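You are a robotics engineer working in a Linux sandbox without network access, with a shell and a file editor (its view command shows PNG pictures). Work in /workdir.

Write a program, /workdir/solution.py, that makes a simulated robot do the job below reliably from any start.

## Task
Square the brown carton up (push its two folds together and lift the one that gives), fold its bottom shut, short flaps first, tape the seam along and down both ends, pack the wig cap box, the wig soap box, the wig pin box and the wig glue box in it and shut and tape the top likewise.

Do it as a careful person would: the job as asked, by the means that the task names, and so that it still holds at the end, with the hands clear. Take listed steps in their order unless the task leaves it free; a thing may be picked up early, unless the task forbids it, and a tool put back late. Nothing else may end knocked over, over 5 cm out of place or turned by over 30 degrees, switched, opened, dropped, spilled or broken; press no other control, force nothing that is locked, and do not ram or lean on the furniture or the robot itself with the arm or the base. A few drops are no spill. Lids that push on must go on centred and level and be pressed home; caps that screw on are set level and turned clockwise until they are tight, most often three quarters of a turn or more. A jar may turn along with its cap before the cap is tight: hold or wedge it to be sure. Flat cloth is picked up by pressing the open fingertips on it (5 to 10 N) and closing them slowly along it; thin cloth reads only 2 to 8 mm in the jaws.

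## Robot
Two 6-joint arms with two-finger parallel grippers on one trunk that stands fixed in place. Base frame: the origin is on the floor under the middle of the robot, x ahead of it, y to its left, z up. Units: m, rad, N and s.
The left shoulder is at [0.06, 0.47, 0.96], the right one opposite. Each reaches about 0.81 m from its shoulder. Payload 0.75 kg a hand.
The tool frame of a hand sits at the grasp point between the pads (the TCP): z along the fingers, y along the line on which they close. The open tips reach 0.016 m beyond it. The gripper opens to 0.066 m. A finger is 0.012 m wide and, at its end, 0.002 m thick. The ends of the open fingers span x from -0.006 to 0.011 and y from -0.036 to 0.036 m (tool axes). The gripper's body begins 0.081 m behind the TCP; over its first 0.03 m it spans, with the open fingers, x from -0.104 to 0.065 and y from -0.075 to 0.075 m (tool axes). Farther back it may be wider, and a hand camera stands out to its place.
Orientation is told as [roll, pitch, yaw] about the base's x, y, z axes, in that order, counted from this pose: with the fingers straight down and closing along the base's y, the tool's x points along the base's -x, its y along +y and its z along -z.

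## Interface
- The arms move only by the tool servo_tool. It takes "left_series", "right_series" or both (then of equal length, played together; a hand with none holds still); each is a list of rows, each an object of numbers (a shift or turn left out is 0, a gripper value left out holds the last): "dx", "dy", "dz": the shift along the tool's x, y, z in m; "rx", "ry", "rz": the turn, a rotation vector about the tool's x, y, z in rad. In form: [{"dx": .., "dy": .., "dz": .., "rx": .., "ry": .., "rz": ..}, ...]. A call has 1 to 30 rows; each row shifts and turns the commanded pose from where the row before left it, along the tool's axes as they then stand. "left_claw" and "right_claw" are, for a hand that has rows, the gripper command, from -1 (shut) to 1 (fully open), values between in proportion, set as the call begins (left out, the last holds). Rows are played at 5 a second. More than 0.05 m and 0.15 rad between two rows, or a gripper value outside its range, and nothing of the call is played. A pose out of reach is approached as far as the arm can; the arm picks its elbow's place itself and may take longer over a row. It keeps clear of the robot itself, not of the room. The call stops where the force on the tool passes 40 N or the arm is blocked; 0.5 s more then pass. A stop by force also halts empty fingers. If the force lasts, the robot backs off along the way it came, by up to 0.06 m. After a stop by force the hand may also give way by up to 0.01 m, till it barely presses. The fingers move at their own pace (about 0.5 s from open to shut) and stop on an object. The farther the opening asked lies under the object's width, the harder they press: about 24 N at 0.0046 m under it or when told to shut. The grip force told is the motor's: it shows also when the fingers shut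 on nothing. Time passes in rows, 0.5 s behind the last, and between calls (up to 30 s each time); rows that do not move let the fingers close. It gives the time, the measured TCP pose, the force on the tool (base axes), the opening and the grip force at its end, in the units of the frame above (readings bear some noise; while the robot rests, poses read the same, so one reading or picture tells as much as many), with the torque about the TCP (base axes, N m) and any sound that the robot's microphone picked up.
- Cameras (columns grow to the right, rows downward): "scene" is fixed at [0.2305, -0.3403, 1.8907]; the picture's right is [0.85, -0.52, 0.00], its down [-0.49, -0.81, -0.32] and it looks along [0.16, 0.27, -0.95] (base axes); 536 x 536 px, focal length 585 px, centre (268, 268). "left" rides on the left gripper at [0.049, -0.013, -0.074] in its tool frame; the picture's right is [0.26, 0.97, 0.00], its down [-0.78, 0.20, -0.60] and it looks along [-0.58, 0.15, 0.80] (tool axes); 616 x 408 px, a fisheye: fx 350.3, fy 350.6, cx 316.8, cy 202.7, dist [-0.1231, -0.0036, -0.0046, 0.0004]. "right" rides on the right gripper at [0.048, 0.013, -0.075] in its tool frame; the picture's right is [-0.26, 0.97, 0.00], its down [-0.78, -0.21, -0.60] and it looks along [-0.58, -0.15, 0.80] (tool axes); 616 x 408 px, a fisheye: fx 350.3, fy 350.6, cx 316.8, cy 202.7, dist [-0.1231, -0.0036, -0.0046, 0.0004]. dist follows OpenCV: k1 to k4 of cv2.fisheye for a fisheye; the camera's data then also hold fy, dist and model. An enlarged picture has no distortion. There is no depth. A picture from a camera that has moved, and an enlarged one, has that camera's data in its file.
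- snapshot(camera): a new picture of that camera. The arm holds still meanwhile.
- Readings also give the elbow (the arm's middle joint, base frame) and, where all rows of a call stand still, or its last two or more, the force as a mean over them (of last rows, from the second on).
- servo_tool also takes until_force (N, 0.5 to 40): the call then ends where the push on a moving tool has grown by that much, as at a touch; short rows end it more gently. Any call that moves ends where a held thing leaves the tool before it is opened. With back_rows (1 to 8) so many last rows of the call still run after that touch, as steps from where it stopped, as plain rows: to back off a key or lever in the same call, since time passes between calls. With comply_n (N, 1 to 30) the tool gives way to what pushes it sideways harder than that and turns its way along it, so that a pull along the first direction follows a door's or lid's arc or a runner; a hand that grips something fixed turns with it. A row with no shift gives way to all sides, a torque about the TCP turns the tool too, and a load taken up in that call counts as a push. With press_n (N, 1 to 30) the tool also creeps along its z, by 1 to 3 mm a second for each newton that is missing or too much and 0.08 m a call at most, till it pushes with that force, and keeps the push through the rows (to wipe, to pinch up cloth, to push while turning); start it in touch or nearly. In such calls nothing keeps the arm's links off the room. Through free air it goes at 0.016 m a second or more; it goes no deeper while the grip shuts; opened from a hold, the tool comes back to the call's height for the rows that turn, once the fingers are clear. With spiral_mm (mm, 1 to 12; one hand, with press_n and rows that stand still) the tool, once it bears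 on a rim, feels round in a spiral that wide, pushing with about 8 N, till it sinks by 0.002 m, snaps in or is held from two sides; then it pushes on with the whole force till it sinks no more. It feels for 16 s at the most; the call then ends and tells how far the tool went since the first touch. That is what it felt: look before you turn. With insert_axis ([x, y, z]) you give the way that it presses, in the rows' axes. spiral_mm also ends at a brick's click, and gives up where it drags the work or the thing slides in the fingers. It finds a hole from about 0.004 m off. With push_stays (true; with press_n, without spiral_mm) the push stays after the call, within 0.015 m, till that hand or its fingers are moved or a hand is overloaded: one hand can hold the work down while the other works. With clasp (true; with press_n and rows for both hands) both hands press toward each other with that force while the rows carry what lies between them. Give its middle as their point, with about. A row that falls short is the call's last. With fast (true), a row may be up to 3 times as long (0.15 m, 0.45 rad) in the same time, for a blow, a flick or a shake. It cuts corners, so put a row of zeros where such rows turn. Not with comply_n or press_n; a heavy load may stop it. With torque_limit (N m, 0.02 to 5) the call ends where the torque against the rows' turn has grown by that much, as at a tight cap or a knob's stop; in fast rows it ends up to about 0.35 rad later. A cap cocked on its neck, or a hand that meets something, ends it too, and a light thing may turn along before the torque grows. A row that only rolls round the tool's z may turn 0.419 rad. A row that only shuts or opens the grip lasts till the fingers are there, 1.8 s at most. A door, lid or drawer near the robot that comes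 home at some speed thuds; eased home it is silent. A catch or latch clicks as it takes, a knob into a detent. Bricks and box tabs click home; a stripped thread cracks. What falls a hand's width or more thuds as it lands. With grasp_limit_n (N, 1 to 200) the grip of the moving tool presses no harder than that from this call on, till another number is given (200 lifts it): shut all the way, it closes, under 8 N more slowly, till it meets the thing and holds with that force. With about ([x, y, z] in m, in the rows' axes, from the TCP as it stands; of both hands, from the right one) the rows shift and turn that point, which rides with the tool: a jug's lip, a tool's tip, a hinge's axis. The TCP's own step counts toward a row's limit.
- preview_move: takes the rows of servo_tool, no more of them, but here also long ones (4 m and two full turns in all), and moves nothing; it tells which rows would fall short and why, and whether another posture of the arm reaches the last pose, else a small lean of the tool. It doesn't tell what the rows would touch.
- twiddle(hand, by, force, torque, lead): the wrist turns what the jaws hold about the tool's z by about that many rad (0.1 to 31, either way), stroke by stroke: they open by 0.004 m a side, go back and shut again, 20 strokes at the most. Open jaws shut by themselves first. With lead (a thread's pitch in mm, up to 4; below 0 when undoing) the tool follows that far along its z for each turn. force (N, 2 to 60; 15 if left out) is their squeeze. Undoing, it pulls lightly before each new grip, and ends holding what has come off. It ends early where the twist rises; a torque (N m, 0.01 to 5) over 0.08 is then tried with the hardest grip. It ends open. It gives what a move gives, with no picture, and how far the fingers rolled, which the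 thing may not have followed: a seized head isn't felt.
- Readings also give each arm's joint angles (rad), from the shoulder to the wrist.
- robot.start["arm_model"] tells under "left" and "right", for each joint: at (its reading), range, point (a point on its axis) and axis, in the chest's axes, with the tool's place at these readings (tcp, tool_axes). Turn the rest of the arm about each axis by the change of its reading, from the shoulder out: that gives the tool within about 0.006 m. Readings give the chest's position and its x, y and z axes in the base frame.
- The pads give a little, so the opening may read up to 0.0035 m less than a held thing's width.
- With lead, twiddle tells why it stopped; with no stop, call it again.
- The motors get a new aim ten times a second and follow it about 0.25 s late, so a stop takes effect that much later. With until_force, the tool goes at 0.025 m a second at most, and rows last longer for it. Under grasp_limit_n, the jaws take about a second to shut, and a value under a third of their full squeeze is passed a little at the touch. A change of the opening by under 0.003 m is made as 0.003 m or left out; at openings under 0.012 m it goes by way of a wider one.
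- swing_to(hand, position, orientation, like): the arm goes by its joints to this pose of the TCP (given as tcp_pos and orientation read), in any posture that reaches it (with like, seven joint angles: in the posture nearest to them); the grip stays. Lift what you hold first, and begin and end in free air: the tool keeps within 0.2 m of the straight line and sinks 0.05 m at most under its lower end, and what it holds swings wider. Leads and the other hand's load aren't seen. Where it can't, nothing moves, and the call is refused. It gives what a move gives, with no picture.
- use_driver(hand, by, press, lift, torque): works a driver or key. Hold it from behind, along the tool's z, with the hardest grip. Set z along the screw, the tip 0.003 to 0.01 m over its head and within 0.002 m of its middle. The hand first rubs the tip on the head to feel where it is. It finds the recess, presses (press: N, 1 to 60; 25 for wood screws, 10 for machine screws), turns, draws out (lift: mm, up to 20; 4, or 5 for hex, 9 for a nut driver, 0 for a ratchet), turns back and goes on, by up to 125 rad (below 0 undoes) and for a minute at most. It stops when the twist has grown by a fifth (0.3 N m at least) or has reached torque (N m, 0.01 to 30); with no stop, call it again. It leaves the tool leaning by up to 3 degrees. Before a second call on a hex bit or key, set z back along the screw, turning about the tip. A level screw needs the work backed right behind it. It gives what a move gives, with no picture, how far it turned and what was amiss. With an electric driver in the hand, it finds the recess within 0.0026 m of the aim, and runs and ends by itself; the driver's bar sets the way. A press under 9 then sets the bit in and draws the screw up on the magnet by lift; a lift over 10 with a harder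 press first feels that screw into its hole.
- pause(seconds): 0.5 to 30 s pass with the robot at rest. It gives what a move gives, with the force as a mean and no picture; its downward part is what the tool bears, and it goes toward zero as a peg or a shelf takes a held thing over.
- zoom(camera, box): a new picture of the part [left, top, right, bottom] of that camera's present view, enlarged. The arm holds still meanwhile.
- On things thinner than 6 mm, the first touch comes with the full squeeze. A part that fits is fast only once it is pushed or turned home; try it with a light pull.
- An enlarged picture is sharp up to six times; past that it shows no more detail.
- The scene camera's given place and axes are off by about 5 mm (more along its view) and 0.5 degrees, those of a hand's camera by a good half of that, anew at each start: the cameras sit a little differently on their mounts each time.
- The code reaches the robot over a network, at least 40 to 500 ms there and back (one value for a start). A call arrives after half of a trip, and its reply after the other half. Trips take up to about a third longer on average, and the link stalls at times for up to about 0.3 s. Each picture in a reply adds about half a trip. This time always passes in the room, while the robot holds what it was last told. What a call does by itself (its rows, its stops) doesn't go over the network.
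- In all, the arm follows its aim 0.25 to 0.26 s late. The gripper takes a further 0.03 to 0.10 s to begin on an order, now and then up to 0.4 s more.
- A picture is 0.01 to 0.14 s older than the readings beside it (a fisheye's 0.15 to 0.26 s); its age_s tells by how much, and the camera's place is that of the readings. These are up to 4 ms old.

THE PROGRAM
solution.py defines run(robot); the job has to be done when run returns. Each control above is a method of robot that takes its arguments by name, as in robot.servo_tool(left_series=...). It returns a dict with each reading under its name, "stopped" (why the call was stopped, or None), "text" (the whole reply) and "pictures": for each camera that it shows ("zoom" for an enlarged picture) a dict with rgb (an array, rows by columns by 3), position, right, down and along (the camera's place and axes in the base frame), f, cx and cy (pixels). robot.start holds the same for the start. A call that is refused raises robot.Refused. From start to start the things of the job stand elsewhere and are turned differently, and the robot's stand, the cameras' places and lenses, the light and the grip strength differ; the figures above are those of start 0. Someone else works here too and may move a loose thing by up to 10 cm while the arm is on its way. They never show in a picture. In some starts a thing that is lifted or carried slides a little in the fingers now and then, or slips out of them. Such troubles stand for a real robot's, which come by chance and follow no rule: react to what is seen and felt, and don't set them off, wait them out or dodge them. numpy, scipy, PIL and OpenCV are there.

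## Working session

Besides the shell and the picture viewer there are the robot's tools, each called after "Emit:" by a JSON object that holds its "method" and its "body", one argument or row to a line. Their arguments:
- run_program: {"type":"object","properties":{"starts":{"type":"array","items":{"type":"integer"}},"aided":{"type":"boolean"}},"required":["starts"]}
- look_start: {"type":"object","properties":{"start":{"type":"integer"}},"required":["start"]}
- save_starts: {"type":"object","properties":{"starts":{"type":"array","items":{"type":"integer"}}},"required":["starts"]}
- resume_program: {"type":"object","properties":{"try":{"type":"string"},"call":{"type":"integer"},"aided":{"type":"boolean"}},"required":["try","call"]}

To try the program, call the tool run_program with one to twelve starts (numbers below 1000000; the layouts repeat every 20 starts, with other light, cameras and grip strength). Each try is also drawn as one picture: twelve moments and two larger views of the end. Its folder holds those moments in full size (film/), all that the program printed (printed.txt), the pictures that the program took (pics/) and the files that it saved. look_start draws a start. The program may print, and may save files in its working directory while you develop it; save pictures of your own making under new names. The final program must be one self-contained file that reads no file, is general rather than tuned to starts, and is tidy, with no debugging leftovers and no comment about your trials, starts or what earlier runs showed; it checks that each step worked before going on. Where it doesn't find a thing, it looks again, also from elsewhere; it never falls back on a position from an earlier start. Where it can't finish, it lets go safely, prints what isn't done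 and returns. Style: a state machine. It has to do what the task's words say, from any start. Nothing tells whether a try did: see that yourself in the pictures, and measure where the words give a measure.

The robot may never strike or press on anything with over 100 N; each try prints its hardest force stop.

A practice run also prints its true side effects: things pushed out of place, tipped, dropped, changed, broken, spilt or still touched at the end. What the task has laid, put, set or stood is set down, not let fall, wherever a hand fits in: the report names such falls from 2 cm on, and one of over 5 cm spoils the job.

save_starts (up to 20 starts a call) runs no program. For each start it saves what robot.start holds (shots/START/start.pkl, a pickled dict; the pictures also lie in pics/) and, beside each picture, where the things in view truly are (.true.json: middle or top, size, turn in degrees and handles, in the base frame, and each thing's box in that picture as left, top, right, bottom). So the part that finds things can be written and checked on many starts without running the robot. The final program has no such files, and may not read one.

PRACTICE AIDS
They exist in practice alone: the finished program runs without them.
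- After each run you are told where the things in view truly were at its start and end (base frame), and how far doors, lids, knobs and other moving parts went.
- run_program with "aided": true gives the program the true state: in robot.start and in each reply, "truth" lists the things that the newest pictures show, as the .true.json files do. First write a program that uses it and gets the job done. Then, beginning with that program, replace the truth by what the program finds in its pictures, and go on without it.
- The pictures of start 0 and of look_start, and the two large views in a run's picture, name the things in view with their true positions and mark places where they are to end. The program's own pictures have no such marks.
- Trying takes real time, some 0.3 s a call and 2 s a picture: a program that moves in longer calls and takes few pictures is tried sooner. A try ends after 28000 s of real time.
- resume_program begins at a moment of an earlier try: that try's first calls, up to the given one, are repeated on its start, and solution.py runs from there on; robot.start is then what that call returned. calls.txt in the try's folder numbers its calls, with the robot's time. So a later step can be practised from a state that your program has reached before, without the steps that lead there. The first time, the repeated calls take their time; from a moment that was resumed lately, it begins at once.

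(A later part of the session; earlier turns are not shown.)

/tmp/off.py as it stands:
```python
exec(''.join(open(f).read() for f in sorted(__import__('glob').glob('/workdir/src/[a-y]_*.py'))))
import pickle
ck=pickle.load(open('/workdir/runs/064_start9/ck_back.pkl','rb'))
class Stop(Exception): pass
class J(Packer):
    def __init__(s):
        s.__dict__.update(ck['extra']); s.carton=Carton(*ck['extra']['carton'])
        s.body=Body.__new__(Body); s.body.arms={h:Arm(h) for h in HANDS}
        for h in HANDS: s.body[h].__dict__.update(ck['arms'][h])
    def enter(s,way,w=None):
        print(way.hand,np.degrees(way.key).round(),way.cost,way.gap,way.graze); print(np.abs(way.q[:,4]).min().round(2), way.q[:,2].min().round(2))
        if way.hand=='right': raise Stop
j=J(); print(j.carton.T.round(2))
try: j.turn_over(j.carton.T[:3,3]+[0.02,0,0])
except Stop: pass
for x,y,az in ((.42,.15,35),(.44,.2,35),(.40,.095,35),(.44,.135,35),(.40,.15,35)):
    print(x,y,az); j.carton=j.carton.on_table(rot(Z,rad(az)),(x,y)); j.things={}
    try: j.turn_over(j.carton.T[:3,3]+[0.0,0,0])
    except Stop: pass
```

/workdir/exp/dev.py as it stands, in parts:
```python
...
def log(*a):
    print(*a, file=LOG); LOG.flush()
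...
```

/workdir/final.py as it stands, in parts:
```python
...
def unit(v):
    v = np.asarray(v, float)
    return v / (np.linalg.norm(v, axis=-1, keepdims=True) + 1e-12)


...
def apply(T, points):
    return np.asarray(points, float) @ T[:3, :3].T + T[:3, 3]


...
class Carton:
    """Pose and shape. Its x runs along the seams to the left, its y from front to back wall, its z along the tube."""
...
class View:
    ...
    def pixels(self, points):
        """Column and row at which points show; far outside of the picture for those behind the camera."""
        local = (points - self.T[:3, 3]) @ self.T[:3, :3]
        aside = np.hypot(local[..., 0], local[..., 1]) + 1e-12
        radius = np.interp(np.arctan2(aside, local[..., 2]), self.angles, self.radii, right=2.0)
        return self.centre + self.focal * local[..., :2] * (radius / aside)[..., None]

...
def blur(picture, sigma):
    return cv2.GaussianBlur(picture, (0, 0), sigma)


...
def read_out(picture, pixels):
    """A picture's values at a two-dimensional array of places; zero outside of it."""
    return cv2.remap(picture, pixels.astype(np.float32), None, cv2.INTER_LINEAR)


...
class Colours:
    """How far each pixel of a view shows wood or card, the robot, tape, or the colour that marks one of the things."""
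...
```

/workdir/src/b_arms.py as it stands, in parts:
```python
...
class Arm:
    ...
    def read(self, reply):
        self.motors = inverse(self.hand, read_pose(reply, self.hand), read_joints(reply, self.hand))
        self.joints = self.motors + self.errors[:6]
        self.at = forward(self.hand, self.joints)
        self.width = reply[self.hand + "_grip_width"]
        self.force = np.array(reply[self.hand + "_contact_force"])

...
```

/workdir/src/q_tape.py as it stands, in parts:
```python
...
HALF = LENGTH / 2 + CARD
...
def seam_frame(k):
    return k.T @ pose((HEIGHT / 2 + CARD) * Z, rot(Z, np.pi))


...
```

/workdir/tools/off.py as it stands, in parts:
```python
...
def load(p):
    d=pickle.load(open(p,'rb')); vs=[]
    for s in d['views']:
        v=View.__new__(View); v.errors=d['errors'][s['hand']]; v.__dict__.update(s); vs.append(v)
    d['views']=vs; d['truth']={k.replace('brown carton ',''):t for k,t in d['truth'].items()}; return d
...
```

```bash
cd /workdir; cat tools/vw.py; cat src/g_colours.py; cat src/m_survey.py
```

```text
# vw.py RUN_startN dumpglob... [env C cols, S scale] -> /tmp/m.png
import os; exec(open('/workdir/tools/off.py').read())
ims=[]
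for g in sys.argv[2:]:
    r,g=(g.split(':') if ':' in g else (sys.argv[1],g))
    for f in sorted(glob.glob('/workdir/runs/%s/v_%s*.pkl'%(r,g))):
        for v in load(f)['views']: ims.append(v.rgb)
m=tile(ims,int(os.environ.get('C',2))); s=float(os.environ.get('S',1)); save(cv2.resize(m,None,fx=s,fy=s,interpolation=cv2.INTER_AREA))


# ---------------------------------------------------------------- finding things by their colours

GUN = "red tape gun"
BOXES = {"wig cap box": (0.1, 0.052, 0.034), "wig soap box": (0.085, 0.055, 0.032),
         "wig pin box": (0.075, 0.045, 0.028), "wig glue box": (0.09, 0.036, 0.03)}
TRAY_FLOOR = TABLE + 0.004
HALVES = {GUN: np.array([0.1535, 0.0625, 0.029]), **{name: np.array(size) / 2 for name, size in BOXES.items()}}
HANDLE = np.concatenate([SIGNS * half for half in ((60, 7, 13), (57, 10, 13), (57, 7, 16))]) / 1000 + [-0.0935, -0.0175, 0]
HUB = np.array([(37 + 37 * np.cos(a), 9 + 37 * np.sin(a), 27) for a in np.arange(20) * np.pi / 10]) / 1000


def over(value, softness=0.05):
    return np.clip(value / softness + 0.5, 0, 1)


class Colours:
    """How far each pixel of a view shows wood or card, the robot, tape, or the colour that marks one of the things."""

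    def __init__(self, view):
        self.view, self.free = view, view.free().astype(np.float32)
        raw = blur(view.rgb.astype(np.float32), 0.7)
        red, green, blue = (np.log(raw * view.gains + 6) - np.log(WOOD + 6)).transpose(2, 0, 1)
        red = np.where(raw[..., 0] > 245, np.maximum(red, green), red)
        r, b = red - green, blue - green
        lit = over(raw.max(2) - 30, 15) * self.free
        self.marks = {name: lit * mark for name, mark in zip([GUN, *BOXES], (
            over(r - 0.25) * over(b + 0.15) * over(0.75 * r - b),
            over(r - 0.08) * over(b - 0.18) * over(b - 0.75 * r) * over(r + 0.28 - b),
            over(-0.38 - r) * over(b - 0.05) * over(raw.max(2) - 70, 20),
            over(r + 0.15) * over(b - 0.55) * over(b - r - 0.33),
            over(-0.25 - b) * over(-0.18 * b - r)))}
        self.orange = lit * over(-0.2 - b) * (1 - self.marks["wig glue box"])
        self.plain = lit * over(0.12 - np.abs(r)) * over(0.17 - np.abs(b))
        self.dark = np.maximum(1 - lit, over(100 - raw.max(2), 30) * over(b - 0.12) * (1 - sum(self.marks.values()).clip(0, 1)))
        self.glare = over(raw[..., 0] - 238, 12) * over(raw[..., 1] - 222, 12)

    def weights(self, name):
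        """How much each pixel speaks for lying within the outline of a thing."""
        own = self.marks[name]
        if name == GUN:
            return (own - 0.6 * (1 - own) * (1 - self.dark) * (1 - self.orange)).astype(np.float32)
        others = (sum(self.marks.values()) - own).clip(0, 1)
        return (0.6 * own + (1 - self.dark) * (1 - self.glare * (1 - own)) * (0.4 - 1.1 * self.plain - 0.7 * others)).astype(np.float32)


class Cover:
    """Sums of a view's weights within outlines."""

    def __init__(self, picture, name):
        self.view = picture.view
        self.sums = np.pad(np.cumsum(np.dstack([picture.weights(name), picture.free]), 1), ((0, 0), (1, 0), (0, 0)))

    def within(self, points):
        """The sum within the outline of a convex solid, and the number of its pixels."""
        ring = self.view.outline(points)
        if not len(ring):
            return np.zeros(2)
        ring = np.clip(ring + [0.5, 0], 0, np.array(self.sums.shape[1::-1]) - 1)
        total = np.diff(ring[:, 1]) @ read_out(self.sums, (ring[None, 1:] + ring[None, :-1]) / 2)[0]
        return total * np.sign(np.diff(ring[:, 1]) @ (ring[1:, 0] + ring[:-1, 0]))


def solids(name, T, half, eye):
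    """The convex parts of a thing that show its colour to an eye."""
    if name != GUN:
        return [apply(T, SIGNS * half)]
    return [apply(T, part) for part in [HANDLE] + [HUB] * bool((eye - apply(T, HUB[0])) @ T[:3, 2] > 0)]


def covered(covers, name, T, half):
    """The weights within a thing's outlines in some views, and the number of these pixels."""
    return sum((cover.within(part) for cover in covers for part in solids(name, T, half, cover.view.T[:3, 3])), np.zeros(2))


def plan_places(z, step):
    x, y = np.meshgrid(np.arange(0.12, 0.9, step), np.arange(-0.7, 0.8, step), indexing="ij")
    return np.stack([x, y, np.full(x.shape, z)], -1)


def spot_thing(colours, name, half, foot, taken, step=0.004):
    """Where a thing that rests at some height roughly is, going by a plan of its colour outside of some blocks."""
    places = plan_places(foot + 2 * half[2], step)
    votes = seen = 0
    for picture in colours:
        view = picture.view
        weight = ((view.T[2, 3] - TABLE) / ((places - view.T[:3, 3]) ** 2).sum(-1)) ** 2
        mark, shown = read_out(np.dstack([picture.marks[name], 1 - picture.dark]).astype(np.float32), view.pixels(places)).transpose(2, 0, 1)
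        votes, seen = votes + weight * mark, seen + weight * shown
    plan, found = (votes / (seen + 1) * (distances(places, taken) > 0.01)).astype(np.float32), []
    for heading in rad(np.arange(0, 360 if name == GUN else 180, 10)):
        shape = np.zeros((81, 81), np.float32)
        for part in solids(name, pose(R=rot(Z, heading)), half, Z):
            cv2.fillConvexPoly(shape, cv2.convexHull(np.round(part[:, 1::-1] / step + 40).astype(np.int32)), 1)
        match = cv2.filter2D(plan, -1, shape / shape.sum())
        found.append((match.max(), pose(places.reshape(-1, 3)[match.argmax()] - half[2] * Z, rot(Z, heading))))
    return max(found, key=lambda top: top[0])[1]


def fit_thing(colours, name, half, guess):
    """The pose near a guess, at its height, in which a thing fits some views best; how well it does, and its weight in all."""
    covers = [Cover(picture, name) for picture in colours]

    def made(values):
        return pose(guess[:3, 3] + [values[0], values[1], 0], rot(Z, values[2]) @ guess[:3, :3])

    def score(values):
        return covered(covers, name, made(values), half)[0]

    covers = [cover for cover in covers if covered([cover], name, guess, half)[1] > 100]
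    tries = sorted((shift + turn * Z for shift in grid(0.03, 0.015) for turn in rad([0] if name == GUN else range(-60, 91, 30))), key=score)
    T = made(max((climb(score, values, np.array([0.008, 0.008, rad(8)]), 5) for values in tries[-3:]), key=lambda fit: fit[1])[0])
    weight, pixels = covered(covers, name, T, half)
    return T, weight / (pixels + 300), weight


# ---------------------------------------------------------------- looking round

LOOKOUTS = np.array([(0.3, -0.5, 2.4, 0.1, 0.6, -0.7), (-0.2, -0.4, 2.5, 0.4, 1.1, -1.1), (-0.2, 0.3, 1.1, 0.3, 1.3, -1.8),
                     (1.2, -0.1, 2.2, -1.1, 1.4, -1.0), (0.8, -0.2, 2.0, -0.9, 0.8, -0.4), (1.2, -0.2, 2.2, -0.7, 0.8, 0.3),
                     (0.8, 0.1, 1.8, 0.1, 1.0, 0.2), (0.2, -0.4, 2.0, 0.0, 1.1, -0.6)])
PARKED, RAISED, OVERHEAD = ({hand: np.array(offsets) * [1, SIDE[hand], 1] for hand in HANDS} for offsets in (
    ((-0.1, 0.3, 0.31), (-0.03, 0.33, 0.3), (-0.13, 0.33, 0.26)),
    ((-0.12, 0.2, 0.4), (-0.05, 0.24, 0.38), (-0.16, 0.24, 0.34)),
    ((-0.04, 0.07, 0.25), (-0.09, 0.04, 0.25), (0.0, 0.12, 0.23))))


def mirrored(hand, q):
    """A posture of the right arm, as the given arm takes it."""
    s = -SIDE[hand]
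    return q * np.array([s, 1, 1, s, 1, s])


def leaning_sheet(points):
    """The block of the leaflet that stands behind the work: the plane with the most spots on it."""
    points = points[distances(points, [block((0.45, -0.45, TABLE + 0.02), (1.05, 0.65, TABLE + 0.3))]) < 0]
    if len(points) < 100:
        return None
    a, b, c = points[np.random.default_rng(0).integers(len(points), size=(3, 300))]
    normals = unit(np.cross(b - a, c - a))
    on = (np.abs(points @ normals.T - (a * normals).sum(1)) < 0.005) & (np.abs(normals[:, 0]) > 0.3)
    points = points[on[:, on.sum(0).argmax()]]
    normal = np.linalg.svd(points - points.mean(0), full_matrices=False)[2][2]
    R = aim(normal, Z)
    left, right = np.percentile(points @ R[:, 0], (1, 99))
    foot = points.mean(0) - R[:, 1] * (points[:, 2].mean() - TABLE) / R[2, 1]
    middle = foot + R[:, 0] * ((left + right) / 2 - foot @ R[:, 0]) + 0.15 * R[:, 1]
    return pose(middle, R), np.array([(right - left) / 2 + 0.03, 0.15, 0.005])


class Surveyor(Bench):

    def views(self, *hands):
        self.robot.pause(seconds=0.5)
        return [View(self.robot.snapshot(camera=hand)["pictures"][hand], self.body[hand], self.gains[hand], self.arm(other(hand)))
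                for hand in hands]

    def calibrate(self):
        """Look over the table from many postures, and find the errors of the arms from what the pictures have in common."""
        self.gains = {hand: np.ones(3, np.float32) for hand in HANDS}
        views = self.views(*HANDS)
        for hand in HANDS:
            for q in mirrored(hand, LOOKOUTS) + [0.25 * (hand == "right"), 0, 0, 0, 0, 0]:
                self.body.swing(hand, forward(hand, q), q)
                views += self.views(hand)
        sightings = Sightings(views)
        errors, meeting = sightings.fit()
        self.note("calibrated", meeting, len(sightings.pairs), [(e * np.r_[[57.3] * 6, [1000] * 3, [57.3] * 3]).round(2) for e in errors.values()])
        if meeting < 500:
            raise Trouble("the pictures have too little in common to calibrate the arms by")
        self.body.correct(errors)
        self.mounts = {view.hand: view.mount for view in views}
        self.gains = {hand: white_balance([view for view in views if view.hand == hand]) for hand in HANDS}
        for view in views:
            view.errors, view.T, view.gains = errors[view.hand], view.placed(errors[view.hand]), self.gains[view.hand]
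        return views, sightings.points(errors)

    def take_stock(self):
        """Calibrate, and find the leaflet, the things on their trays and, roughly, the flat carton between them."""
        views, points = self.calibrate()
        self.dump("cal", views)
        sheet = leaning_sheet(points)
        self.things = {"leaflet": sheet} if sheet else {}
        colours = [Colours(view) for view in views]
        for name in HALVES:
            if not self.found(name, colours):
                self.search(name)
        self.gun_home = self.things[GUN][0]
        row = np.array([self.things[name][0][:3, 3] for name in BOXES]) * [1, 1, 0]
        along = np.linalg.svd(row - row.mean(0))[2][0]
        self.things["gun tray"] = shifted(self.gun_home, (TABLE + 0.005 - self.gun_home[2, 3]) * Z), np.array([0.17, 0.075, 0.005])
        self.things["order tray"] = pose(row.mean(0) + (TABLE + 0.005) * Z, aim(Z, np.cross(Z, along))), np.array([0.16, 0.075, 0.005])
        self.carton = Carton(pose(), rad(2)).on_table(LYING, (row.mean(0) + self.gun_home[:3, 3]) / 2)

    def watch(self, hand, target, offsets):
        """Bring a hand's camera to one of some offsets from a point, which then shows between the open fingers."""
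        options = [((number, roll), number / 2, [pose(target + offset, aim(-offset, X) @ rot(Z, rad(roll)) @ rot(X, rad(-9))) @ inv(self.mounts[hand])])
                   for number, offset in enumerate(np.array(offsets)) for roll in range(0, 360, 20)]
        self.enter(choose(hand, options, hand_balls(hand, JAW), self.obstacles(hand), None, self.body[hand].joints, 0.05), JAW)

    def park(self, hand, places=PARKED):
        """Take a hand out of the way, to where its camera sees the carton."""
        self.watch(hand, self.carton.T[:3, 3], places[hand])

    def found(self, name, colours, foot=TRAY_FLOOR):
        """Whether a thing shows in some views; its place is then noted."""
        taken = [self.things[GUN]] if name != GUN and GUN in self.things else []
        halves = [HALVES[name]] + [HALVES[name][[0, 2, 1]]] * (name in self.fumbled)
        fits = [(*fit_thing(colours, name, half, spot_thing(colours, name, half, foot, taken)), half) for half in halves]
        T, quality, _, half = max(fits, key=lambda fit: fit[2])
        self.tcheck(name, T, quality, colours)
        if quality < (0.35 if name == GUN else 0.12) or distances(T[:3, 3], taken) < 0.02:
            return False
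        self.things[name] = T, half
        return True

    def shows(self, name):
        """Look for a thing outside of the carton, from above: where it last was, and then all over its side of the table."""
        hand = "left" if name == GUN else "right"
        last = [self.things[name][0][:3, 3]] if name in self.things else []
        for place in last + [np.array([0.43, y * SIDE[hand], TABLE]) for y in (0.3, 0.45, 0.1)]:
            self.watch(hand, place, OVERHEAD[hand] * (1.2 if name == GUN else 1))
            view, = self.views(hand)
            view.hidden += self.carton.blocks() if self.carton else []
            if self.found(name, [Colours(view)]):
                return True
        return False

    def search(self, name):
        if not self.shows(name):
            raise Trouble("the %s isn't to be seen" % name)

    def stays(self, name, hand):
        """Whether a thing, seen from a hand that is about to take it, is still where it was noted."""
        T, half = self.things[name]
        colours = [Colours(view) for view in self.views(hand)]
        now, quality, _ = fit_thing(colours, name, half, T)
        self.tcheck(name, now, quality, colours)
        moved = inv(T) @ now
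        turn = wrap(np.arctan2(moved[1, 0], moved[0, 0]), np.pi)
        return quality > 0.1 and (np.abs(moved[:2, 3]) < (0.02 if name == GUN else 0.009, 0.008)).all() and abs(turn) < rad(8)

    def find_carton(self, first=PARKED):
        """Look at the carton from both sides, and from higher up if need be; gives the views."""
        for places in (first, RAISED):
            for hand in HANDS:
                self.park(hand, places)
            views = self.views(*HANDS)
            edges, fits = [Edges(view) for view in views], []
            guesses = [self.carton] + [guess for guess in self.maybe if guess is not self.carton]
            for reach, turn in ((0.03, rad(15)), (0.12, rad(36))):
                fits += [fit_carton(edges, guess, reach, turn) for guess in guesses]
                best = max(fits, key=lambda fit: fit[1])[0]
                if clearness(edges, best) > 0.085:
                    break
            self.kcheck(views, best, clearness(edges, best), fits)
            if clearness(edges, best) > 0.05:
                self.carton, self.maybe = best, [best]
                return views
        raise Trouble("the carton isn't to be seen")

    def follow_carton(self, hand):
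        """Check with one parked hand that the carton still stands where it was seen."""
        edges = [Edges(view) for view in self.views(hand)]
        k = fit_carton(edges, self.carton, 0.02, rad(9))[0]
        self.kcheck([e.view for e in edges], k, clearness(edges, k), [])
        if clearness(edges, k) < 0.06 or gap(k.T, self.carton.T)[0] > 0.008:
            self.find_carton()
```

```bash
cd /workdir; cat tools/off.py; python3 tools/vw.py 095_start13 274_look 710_look 807_look
```

```text
# offline access to the sources and to dumped views
import sys,glob,pickle,time
exec(''.join(open(f).read() for f in sorted(glob.glob('/workdir/src/[a-y]_*.py'))))
np.set_printoptions(precision=3,suppress=True,linewidth=200)
def load(p):
    d=pickle.load(open(p,'rb')); vs=[]
    for s in d['views']:
        v=View.__new__(View); v.errors=d['errors'][s['hand']]; v.__dict__.update(s); vs.append(v)
    d['views']=vs; d['truth']={k.replace('brown carton ',''):t for k,t in d['truth'].items()}; return d
def save(im,p='/tmp/m.png'): cv2.imwrite(p,np.ascontiguousarray(im[...,::-1]) if im.ndim==3 else im)
def tile(ims,c):
    ims=list(ims)+[np.zeros_like(ims[0])]*(-len(ims)%c); return np.vstack([np.hstack(ims[i:i+c]) for i in range(0,len(ims),c)])
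def draw(v,blocks,col=(0,255,0),im=None):
    im=v.rgb.copy() if im is None else im; p,s=rims(blocks,v.T[:3,3]); ok=in_sight(p,v.T[:3,3],blocks)
    for a in v.pixels(p[ok]): cv2.circle(im,tuple(int(x*8) for x in a),6,col,-1,cv2.LINE_AA,3)
    return im
def kdiff(a,b):
    return '%s az %.1f co %.1f fl %s'%(((a.T[:3,3]-b.T[:3,3])*1000).round(1),np.degrees(wrap(np.arctan2(a.T[1,0],a.T[0,0])-np.arctan2(b.T[1,0],b.T[0,0]))),np.degrees(a.corner-b.corner),np.degrees(a.flaps-b.flaps)[4:].round())
def cal(s):
    f=(glob.glob('/workdir/keep/d*/%d_v_cal.pkl'%s)+glob.glob('/workdir/keep/cal_%d.pkl'%s))[0]; d=load(f)
    G={h:white_balance([v for v in d['views'] if v.hand==h]) for h in HANDS}
    for v in d['views']: v.gains=G[v.hand]
    return d
def tpose(t): return pose(t['centre'],rot(Z,rad(t['yaw'])))
def tdiff(a,b,period=360): return '%s %.1f'%(((a[:3,3]-b[:3,3])*1000).round(1),np.degrees(wrap(np.arctan2(a[1,0],a[0,0])-np.arctan2(b[1,0],b[0,0]),rad(period))))
```

View /tmp/m.png

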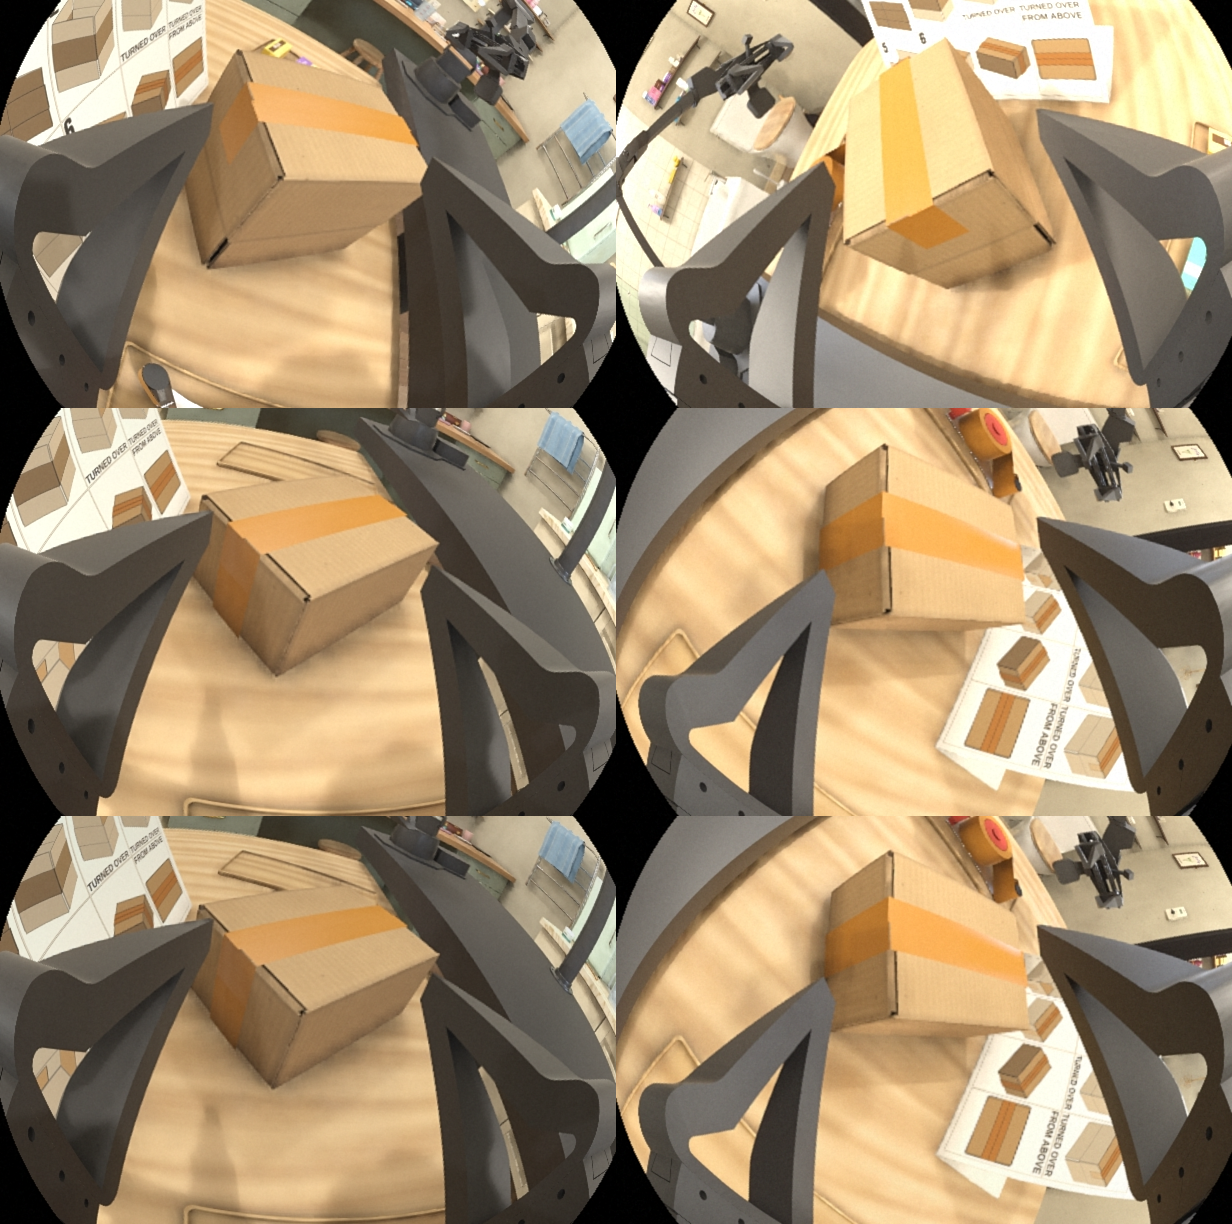

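```bash
cd /workdir; cat src/e_eyes.py | sed -n 1,75p; cat src/f_edges.py; grep -n "STATE inspect" -A12 runs/09[35]_start*/log.txt | grep -E "SEEN|STATE|tape \[" | cut -c1-170
```

```text
# ---------------------------------------------------------------- pictures

FINGER = np.array([(-6, -1, -2), (6, -1, -2), (6, 3, -2), (-6, 3, -2), (-24, 5, 72), (24, 5, 72), (24, 30, 58), (20, 42, 80),
                   (-30, 9, 100), (-20, 50, 100)]) / 1000


class View:
    """A picture from a hand's camera, whose axes are the picture's right, its down and the line of sight."""

    def __init__(self, picture, arm, gains, hidden):
        self.rgb, self.gains, self.hidden = picture["rgb"], gains, hidden
        self.hand, self.motors, self.width = arm.hand, arm.motors, arm.width
        axes = Rotation.from_matrix(np.column_stack([picture[name] for name in ("right", "down", "along")])).as_matrix()
        self.mount = inv(forward(arm.hand, arm.motors)) @ pose(picture["position"], axes)
        self.focal = np.array([picture["f"], picture.get("fy", picture["f"])])
        self.centre = np.array([picture["cx"], picture["cy"]]) - 0.5
        self.angles = np.linspace(0, 1.25, 500)
        self.radii = self.angles * (1 + sum(k * self.angles ** (2 * i + 2) for i, k in enumerate(picture["dist"])))
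        self.errors, self.T = arm.errors, self.placed(arm.errors)

    def placed(self, errors):
        return forward(self.hand, self.motors + errors[:6]) @ pose(errors[6:9], rot(errors[9:])) @ self.mount

    def pixels(self, points):
        """Column and row at which points show; far outside of the picture for those behind the camera."""
        local = (points - self.T[:3, 3]) @ self.T[:3, :3]
        aside = np.hypot(local[..., 0], local[..., 1]) + 1e-12
        radius = np.interp(np.arctan2(aside, local[..., 2]), self.angles, self.radii, right=2.0)
        return self.centre + self.focal * local[..., :2] * (radius / aside)[..., None]

    def rays(self, pixels):
        """The directions of pixels, in the camera's axes."""
        plane = (pixels - self.centre) / self.focal
        radius = np.linalg.norm(plane, axis=-1, keepdims=True) + 1e-12
        angle = np.interp(radius, self.radii, self.angles)
        return np.concatenate([plane / radius * np.sin(angle), np.cos(angle)], -1)

    def outline(self, points):
        """Pixels all round the outline of a convex solid; none if it reaches too far behind the camera."""
        rays = unit(points - self.T[:3, 3])
        local = rays @ aim(rays.mean(0), self.T[:3, 1])
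        if rays.mean(0) @ self.T[:3, 2] < 0.2 or local[:, 2].min() < 0.1:
            return np.zeros((0, 2))
        hull = rays[cv2.convexHull((local[:, :2] / local[:, 2:]).astype(np.float32), returnPoints=False)[:, 0]]
        hull = np.r_[hull, hull[:1]]
        along = np.r_[0, np.cumsum(np.linalg.norm(np.diff(hull, axis=0), axis=1))]
        steps = np.linspace(0, along[-1], 241)
        return self.pixels(self.T[:3, 3] + np.column_stack([np.interp(steps, along, side) for side in hull.T]))

    def free(self):
        """Which pixels show the room, hidden neither by the hand's own fingers nor by the blocks given as hidden."""
        mask = np.zeros(self.rgb.shape[:2], np.uint8)
        cv2.circle(mask, self.centre.astype(int), int(0.89 * self.focal[0]), 1, -1)
        tool = forward(self.hand, self.motors + self.errors[:6])
        fingers = [apply(tool, (FINGER + self.width / 2 * Y) * [1, side, -1] + TIP * Z) for side in (1, -1)]
        for solid in fingers + [apply(T, SIGNS * half) for T, half in self.hidden]:
            ring = self.outline(solid)
            if len(ring):
                cv2.fillPoly(mask, [ring.astype(np.int32)], 0)
        return cv2.erode(mask, disc(3))


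WOOD = np.float32([205, 162, 114])


def blur(picture, sigma):
    return cv2.GaussianBlur(picture, (0, 0), sigma)


def disc(radius):
    return cv2.getStructuringElement(cv2.MORPH_ELLIPSE, (2 * radius + 1,) * 2)




# ---------------------------------------------------------------- fitting outlines to the edges in pictures

DIRECTIONS = 12
COARSE, MIDDLING, FINE = 4.5, 2.2, 1.0


class Edges:
    """How much more clearly than its neighbourhood each pixel of a view lies on an edge, by direction and coarseness."""

    def __init__(self, view):
        self.view = view
        picture = blur(np.log(view.rgb.astype(np.float32) + 15), 0.8)
        across, down = (cv2.Sobel(picture, -1, *order, scale=0.125) for order in ((1, 0), (0, 1)))
        free = view.free() > 0
        u, v = np.mgrid[-9:10, -9:10][::-1]
        self.maps = {size: [] for size in (COARSE, MIDDLING, FINE)}
        for angle in np.arange(DIRECTIONS) * np.pi / DIRECTIONS:
            c, s = float(np.cos(angle)), float(np.sin(angle))
            stroke = np.exp(-((u * c + v * s) / 4.0) ** 2 / 2 - ((v * c - u * s) / 0.5) ** 2 / 2).astype(np.float32)
            slope = cv2.filter2D(down * c - across * s, -1, stroke / stroke.sum())
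            sharp = np.sqrt(((slope - 0.8 * blur(slope, 2.5)) ** 2).mean(2))
            clear = sharp ** 2 / (sharp ** 2 + 0.012 ** 2) * free
            for size, maps in self.maps.items():
                maps.append((blur(clear, 0.7 * size) - blur(clear, 3 * size) / np.maximum(blur(free.astype(np.float32), 3 * size), 0.2)) * free)
        self.maps = {size: np.pad(np.array(maps), ((0, 0), (1, 1), (1, 1))) for size, maps in self.maps.items()}

    def support(self, points, steps, size, shifts):
        """The length in pixels of some short pieces of outline, and how much of it lies on edges for each shift.

        Pieces that cover each other count once.
        """
        middle, ahead = self.view.pixels(np.array([points, points + steps / 2])).astype(np.float32)
        length, way = 2 * np.linalg.norm(ahead - middle, axis=1), unit(ahead - middle).astype(np.float32)
        normal = way[:, ::-1] * np.float32([-1, 1])
        along, aside = (np.abs(axis @ middle.T - (axis * middle).sum(1, keepdims=True)) for axis in (way, normal))
        shared = np.clip((length + length[:, None]) / 2 - along, 0, np.minimum(length, length[:, None]))
        covered = (shared * np.clip(1.3 - aside / (2.5 * size), 0, 1) * (np.abs(way @ way.T) > 0.96)).sum(1)
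        length = length ** 2 / (covered + 1e-6)
        maps = self.maps[size]
        at = np.clip(self.view.pixels(points + shifts[:, None]) + 1, 0, np.array(maps.shape[:0:-1]) - 1)
        at[..., 1] += np.round(np.arctan2(way[:, 1], way[:, 0]) / np.pi * DIRECTIONS) % DIRECTIONS * maps.shape[1]
        return length.sum(), read_out(maps.reshape(-1, maps.shape[2]), at) @ length


def rims(blocks, eye, step=0.016):
    """The edges of flat blocks that face an eye, in short pieces: their middles, and the vectors along them."""
    points, steps = [], []
    for T, half in blocks:
        local = (eye - T[:3, 3]) @ T[:3, :3]
        face = np.sign(local[2]) * half[2] * T[:3, 2]
        for along, aside in ((0, 1), (1, 0)):
            count = int(2 * half[along] / step) + 1
            run = np.outer((2 * np.arange(count) + 1) / count - 1, half[along] * T[:3, along]) + T[:3, 3]
            side = np.sign(local[aside]) * half[aside] * T[:3, aside]
            lines = [face + side, face - side] + [side - face] * bool(abs(local[aside]) > half[aside])
            points += [run + line for line in lines]
            steps.append(np.tile(2 * half[along] / count * T[:3, along], (len(lines) * count, 1)))
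    return np.concatenate(points), np.concatenate(steps)


def in_sight(points, eye, blocks):
    """Which points no flat block hides from an eye."""
    frames, halves = np.array([inv(T) for T, _ in blocks]), np.array([half for _, half in blocks])
    near = np.einsum("mij,nj->nmi", frames[:, :3, :3], points) + frames[:, :3, 3]
    way = np.einsum("mij,nj->nmi", frames[:, :3, :3], unit(eye - points))
    far = -near[..., 2] / (way[..., 2] + 1e-9)
    within = (np.abs(near + far[..., None] * way)[..., :2] < halves[:, :2] + 0.0012).all(-1)
    return ~(within & (far > 0.0005)).any(1)


def outline_support(edges, blocks, size, shifts=np.zeros((1, 3))):
    """The length in sight of the blocks' outlines in some views, and how much of it lies on edges for each shift."""
    total, found = 0.0, np.zeros(len(shifts))
    for picture in edges:
        points, steps = rims(blocks, picture.view.T[:3, 3])
        seen = in_sight(points, picture.view.T[:3, 3], blocks)
        length, support = picture.support(points[seen], steps[seen], size, shifts)
        total, found = total + length, found + support
    return total, found


def climb(score, values, steps, rounds=3):
    """The values near the given ones that score best, found by trying steps that get smaller."""
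    values, best = np.array(values, float), score(values)
    for scale in 0.5 ** np.arange(rounds):
        for _ in range(6):
            before = best
            for step in np.diag(steps * scale)[np.flatnonzero(steps)]:
                for trial in (values + step, values - step):
                    gained = score(trial)
                    if gained > best:
                        values, best = trial, gained
                        break
            if best == before:
                break
    return values, best


def grid(reach, step):
    run = np.arange(-round(reach / step), round(reach / step) + 1) * step
    return np.array([(x, y, 0) for x in run for y in run])


def fit_carton(edges, guess, reach, turn):
    """The carton that fits some views best and rests on the table as a guess does, with its score."""
    def made(values):
        x, y, heading, corner = values[:4]
        return Carton(guess.T, corner, np.r_[guess.flaps[:4], values[4:]]).on_table(rot(Z, heading) @ guess.T[:3, :3], (x, y))

    def score(size):
        def scored(values):
            length, support = outline_support(edges, made(values).blocks(), size)
            return support[0] - 0.03 * length - 20 * np.abs(values - start)[3:].sum()
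        return scored

    start = np.r_[guess.T[:2, 3], 0, guess.corner, guess.flaps[4:]]
    shifts, tops = grid(reach, 0.005), []
    for heading in np.linspace(-turn, turn, 2 * round(turn / rad(3)) + 1):
        values = start + heading * np.eye(8)[2]
        support = outline_support(edges, made(values).blocks(), COARSE, shifts)[1]
        tops.append((support.max(), values + np.r_[shifts[support.argmax(), :2], np.zeros(6)]))
    steps = np.r_[0.003, 0.003, rad(2), rad(2) * (guess.corner > rad(5) and not guess.floored()), np.zeros(4)]
    values = max(tops, key=lambda top: top[0])[1]
    skews = np.outer((-5, 0, 5) if steps[3] else (0,), steps * np.eye(8)[3])
    values = max((climb(score(MIDDLING), values + skew, steps, 1) for skew in skews), key=lambda fit: fit[1])[0]
    for flap, most in ((4, 90), (6, 90), (5, 114), (7, 114)):
        if guess.stands() and not guess.shut() and (most == 90 or values[[4, 6]].min() < rad(35)):
            angles = np.outer(rad(np.arange(most, -55, -4)) - values[flap], np.eye(8)[flap])
            values, steps[flap] = max(values + angles, key=score(MIDDLING)), rad(3)
    if values[[4, 6]].min() > rad(66):
        values[[4, 6]], steps[4:] = np.pi / 2, 0
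    values, best = climb(score(FINE), climb(score(MIDDLING), values, steps, 1)[0], 0.6 * steps, 2)
    return made(values), best


def clearness(edges, carton):
    """How clearly a carton's outline shows in some views."""
    length, support = outline_support(edges, carton.blocks(), FINE)
    return support[0] / (length + 100)
runs/093_start13/log.txt:158:STATE inspect [231 t477]
runs/093_start13/log.txt-163-  SEEN 387,111,866 az34 ez 0,0,10 co92 fl 90,103,90,104 q0.07 178,178,152,152 | true 386,112,866 az34 ez 0,0,10 co92 fl 90,98,90,96
runs/093_start13/log.txt-164-    tape [1. 1. 1.]
runs/093_start13/log.txt-165-STATE turn_over [238 t486]
runs/093_start2/log.txt:189:STATE inspect [271 t471]
runs/093_start2/log.txt-194-  SEEN 389,92,866 az33 ez 0,0,10 co91 fl 14,127,72,106 q0.08 229,229,212,212 | true 398,90,866 az33 ez 0,0,10 co92 fl 90,95,90,94
runs/093_start2/log.txt-195-STATE spread [278 t478]
runs/093_start2/log.txt:293:STATE inspect [388 t658]
runs/093_start2/log.txt-298-  SEEN 389,93,866 az33 ez 0,0,10 co93 fl 90,127,90,106 q0.07 171,171,171,171 | true 400,91,866 az32 ez 0,0,10 co92 fl 90,95,90,94
runs/093_start2/log.txt-299-    tape [0.8333 1.     1.    ]
runs/093_start2/log.txt-300-STATE turn_over [395 t666]
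runs/093_start2/log.txt-304-STATE retreat [395 t666]
runs/093_start2/log.txt-305-STATE look [398 t684]
runs/095_start13/log.txt:192:STATE inspect [267 t598]
runs/095_start13/log.txt-197-  SEEN 407,106,866 az33 ez 0,0,10 co91 fl 90,102,90,102 q0.08 226,226,176,176 | true 406,107,866 az32 ez 0,0,10 co91 fl 90,97,91,94
runs/095_start13/log.txt-198-    tape [1.     0.6667 1.    ]
runs/095_start13/log.txt-199-STATE fetch [274 t608]
runs/095_start13/log.txt:278:STATE inspect [359 t780]
runs/095_start13/log.txt-283-  SEEN 410,111,866 az32 ez 0,0,10 co91 fl 90,102,90,102 q0.08 216,216 | true 409,112,866 az31 ez 0,0,10 co91 fl 90,96,91,94
runs/095_start13/log.txt-284-    tape [1.     0.9524 1.    ]
runs/095_start13/log.txt-285-STATE shift [366 t790]
runs/095_start13/log.txt:578:STATE inspect [703 t1478]
runs/095_start13/log.txt-583-  SEEN 395,95,792 az36 ez 0,0,10 co88 fl 90,85,90,89 q0.05 78,78,51,51 | true 397,98,792 az36 ez 0,0,10 co89 fl 90,90,90,90
runs/095_start13/log.txt-588-  SEEN 398,95,792 az36 ez 0,0,10 co88 fl 70,85,58,89 q0.10 212,157 | true 397,97,792 az36 ez 0,0,10 co89 fl 90,90,90,90
runs/095_start13/log.txt-589-    tape [0. 1. 1.]
runs/095_start13/log.txt-590-STATE fetch [717 t1509]
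runs/095_start13/log.txt:670:STATE inspect [800 t1665]
runs/095_start13/log.txt-675-  SEEN 401,102,792 az36 ez 0,0,10 co88 fl 90,85,90,89 q0.06 125,125 | true 401,103,792 az35 ez 0,0,10 co89 fl 90,90,90,90
runs/095_start13/log.txt-676-    tape [0.3333 1.     1.    ]
runs/095_start13/log.txt-677-STATE fetch [807 t1674]
runs/095_start13/log.txt:756:STATE inspect [890 t1833]
runs/095_start13/log.txt-761-  SEEN 404,104,792 az36 ez 0,0,10 co88 fl 90,85,90,89 q0.05 110,110 | true 403,106,792 az35 ez 0,0,10 co89 fl 90,90,90,90
runs/095_start13/log.txt-762-    tape [0. 1. 1.]
runs/095_start13/log.txt-763-STATE fetch [897 t1842]
runs/095_start2/log.txt:191:STATE inspect [266 t506]
runs/095_start2/log.txt-196-  SEEN 411,72,866 az33 ez 0,0,10 co92 fl 90,101,90,96 q0.08 210,210,183,183 | true 419,70,866 az33 ez 0,0,10 co92 fl 90,94,90,95
runs/095_start2/log.txt-197-    tape [1. 1. 1.]
runs/095_start2/log.txt-198-STATE turn_over [273 t514]
runs/095_start2/log.txt:505:STATE inspect [625 t1163]
runs/095_start2/log.txt-510-  SEEN 396,80,792 az38 ez 0,0,10 co91 fl 20,88,68,93 q0.07 174,174,115,115 | true 405,78,792 az37 ez 0,0,10 co88 fl 90,90,90,90
runs/095_start2/log.txt-511-    tape [1. 1. 1.]
```

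```bash
cd /workdir; cat > /tmp/t1.py <<'EOF'
exec(open('/workdir/tools/off.py').read())
def contrast(views,k):
    S=seam_frame(k); out=[]
    walls=[(side*X,[(side*HALF,0,-z) for z in np.linspace(0.008,0.03,6)]) for side in (-1,1)]
    for normal,line in (walls[0],(Z,[(s,0,0) for s in np.linspace(-0.1,0.1,11)]),walls[1]):
        pts=apply(S,np.array(line)+np.outer((-0.05,-0.006,0.006,0.05),Y)[:,None]); rows=[]
        for v in views:
            c=Colours(v); raw=blur(v.rgb.astype(np.float32),1.5); L=np.log(raw*v.gains+6); b=(L[...,2]-L[...,1])
            val,free=read_out(np.dstack([b,c.free]).astype(np.float32),v.pixels(pts)).transpose(2,0,1)
            facing=unit(v.T[:3,3]-pts)@S[:3,:3]@normal>0.2
            val=np.where(facing&(free>.99),val,np.nan)
            card=np.fmin(val[0],val[3]); d=card-np.fmax(val[1],val[2])
            if facing.any(): rows.append(' '.join('%2.0f'%(x*100) if x==x else ' .' for x in d))
        out.append(' / '.join(rows))
    return ' | '.join(out)
for r,ns in (('095_start13',(274,366,710,717,807,897,181,619,417)),('095_start2',(273,632,181,309)),('093_start13',(238,)),('093_start2',(278,395))):
    for n in ns:
        f=glob.glob('/workdir/runs/%s/v_%03d_look.pkl'%(r,n))
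        if not f: print(r,n,'none'); continue
        d=load(f[0]); k=Carton(*d['seen']); print(r,n,contrast(d['views'],k))
EOF
python3 /tmp/t1.py; ls runs/095_start2/v_6*
```

```text
095_start13 274 26 24 23 21 21 19 | 15 15 14 17 20 24 29 33 37 40 42 / 37 37 37 39 39 39 39 39 39 35 31 | 50 48 47 48 46 47
095_start13 366 28 27 25 23 22 22 | 15 14 14 16 19 24 28 33 37 40 44 / 36 37 37 38 38 39 39 40 39 36 34 | 51 51 50 48 48 48
095_start13 710 18 16 16 16 14 15 | 15 18 21 24 27 31 33 37 38 40 35 / 36 38 40 40 37 37 33 32 31 30 28 | 39 36 35 35 34 34
095_start13 717  | 45 43 40 36 35 38 37 34 34 33 42 / 36 35 32 30 26 23 17 11  3 -3 -8 |  8 16 20 21 21 21
095_start13 807 15 14 14 13 12 12 | 15 16 20 23 26 30 33 35 36 38 37 / 37 38 40 40 39 41 33 33 32 32 31 | 37 37 36 36 34 34
095_start13 897 13 12 11 10 10 10 | 15 17 20 22 26 29 31 34 36 37 36 / 37 36 40 42 39 38 33 33 32 32 30 | 38 38 36 35 35 35
095_start13 181  |  0  0  1  0 -0  1 -0 -0 -0  0 -2 / -0 -1 -1 -1 -0  0 -3 -1 -0 -1  1 | -1 -1 -2 -3 -3 -3
095_start13 619  | -3 -0 -0 -1 -1 -3 -1 -0 -1 -2 -3 / -4 -1 -1 -1 -1 -0 -1 -0 -1  1 -0 | -1 -1 -2 -3 -4 -5
095_start13 417  | -3 -3 -3 -3 -2 -3 -3 -2 -3 -2 -2 / -7 -5 -6 -5 -10 -11 -9 -9 -3 -0 -0 | -1 -1 -1 -1 -1 -1
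095_start2 273 15 18 17 18 19 20 |  7 10 15 21 26 30 34 38 41 42 45 / 42 44 46 46 46 46 46 45 44 40 32 | 40 54 53 54 54 53
095_start2 632 29 37 36 35 35 35 |  9 15 20 26 31 35 38 40 42 43 44 / 31 44 46 46 46 46 46 46 44 40 37 | 52 52 52 53 52 52
095_start2 181  | -3 -4 -4 -2 -4 -5 -4 -1 -1 -0 -2 / -6 -1 -1 -1 -1 -0 -0 -2 -1 -0  2 | -2 -2 -3 -3 -2 -2
095_start2 309  | -4 -4 -4 -3 -2 -3 -3 -3 -3 -2 -1 / -5 -3 -4 -6 -10 -12 -10 -10 -9 -0 -1 | -0 -1 -1 -1 -1 -1
093_start13 238 22 20 19 19 18 17 | 14 13 14 17 20 24 29 33 37 39 40 / 36 36 37 37 39 38 38 37 37 34 30 | 52 50 51 50 50 49
093_start2 278 18 22 22 22 23 24 |  7 10 16 23 30 35 40 42 45 45 45 / 42 45 46 46 45 46 46 45 44 38 31 | 36 52 50 49 49 50
093_start2 395  7 22 21 22 22 24 |  5  9 16 21 27 31 36 40 43 46 46 / 43 44 46 46 46 45 46 45 44 39 32 | 45 54 52 53 53 53
runs/095_start2/v_610_held.pkl
runs/095_start2/v_625_tape.pkl
runs/095_start2/v_632_look.pkl
```

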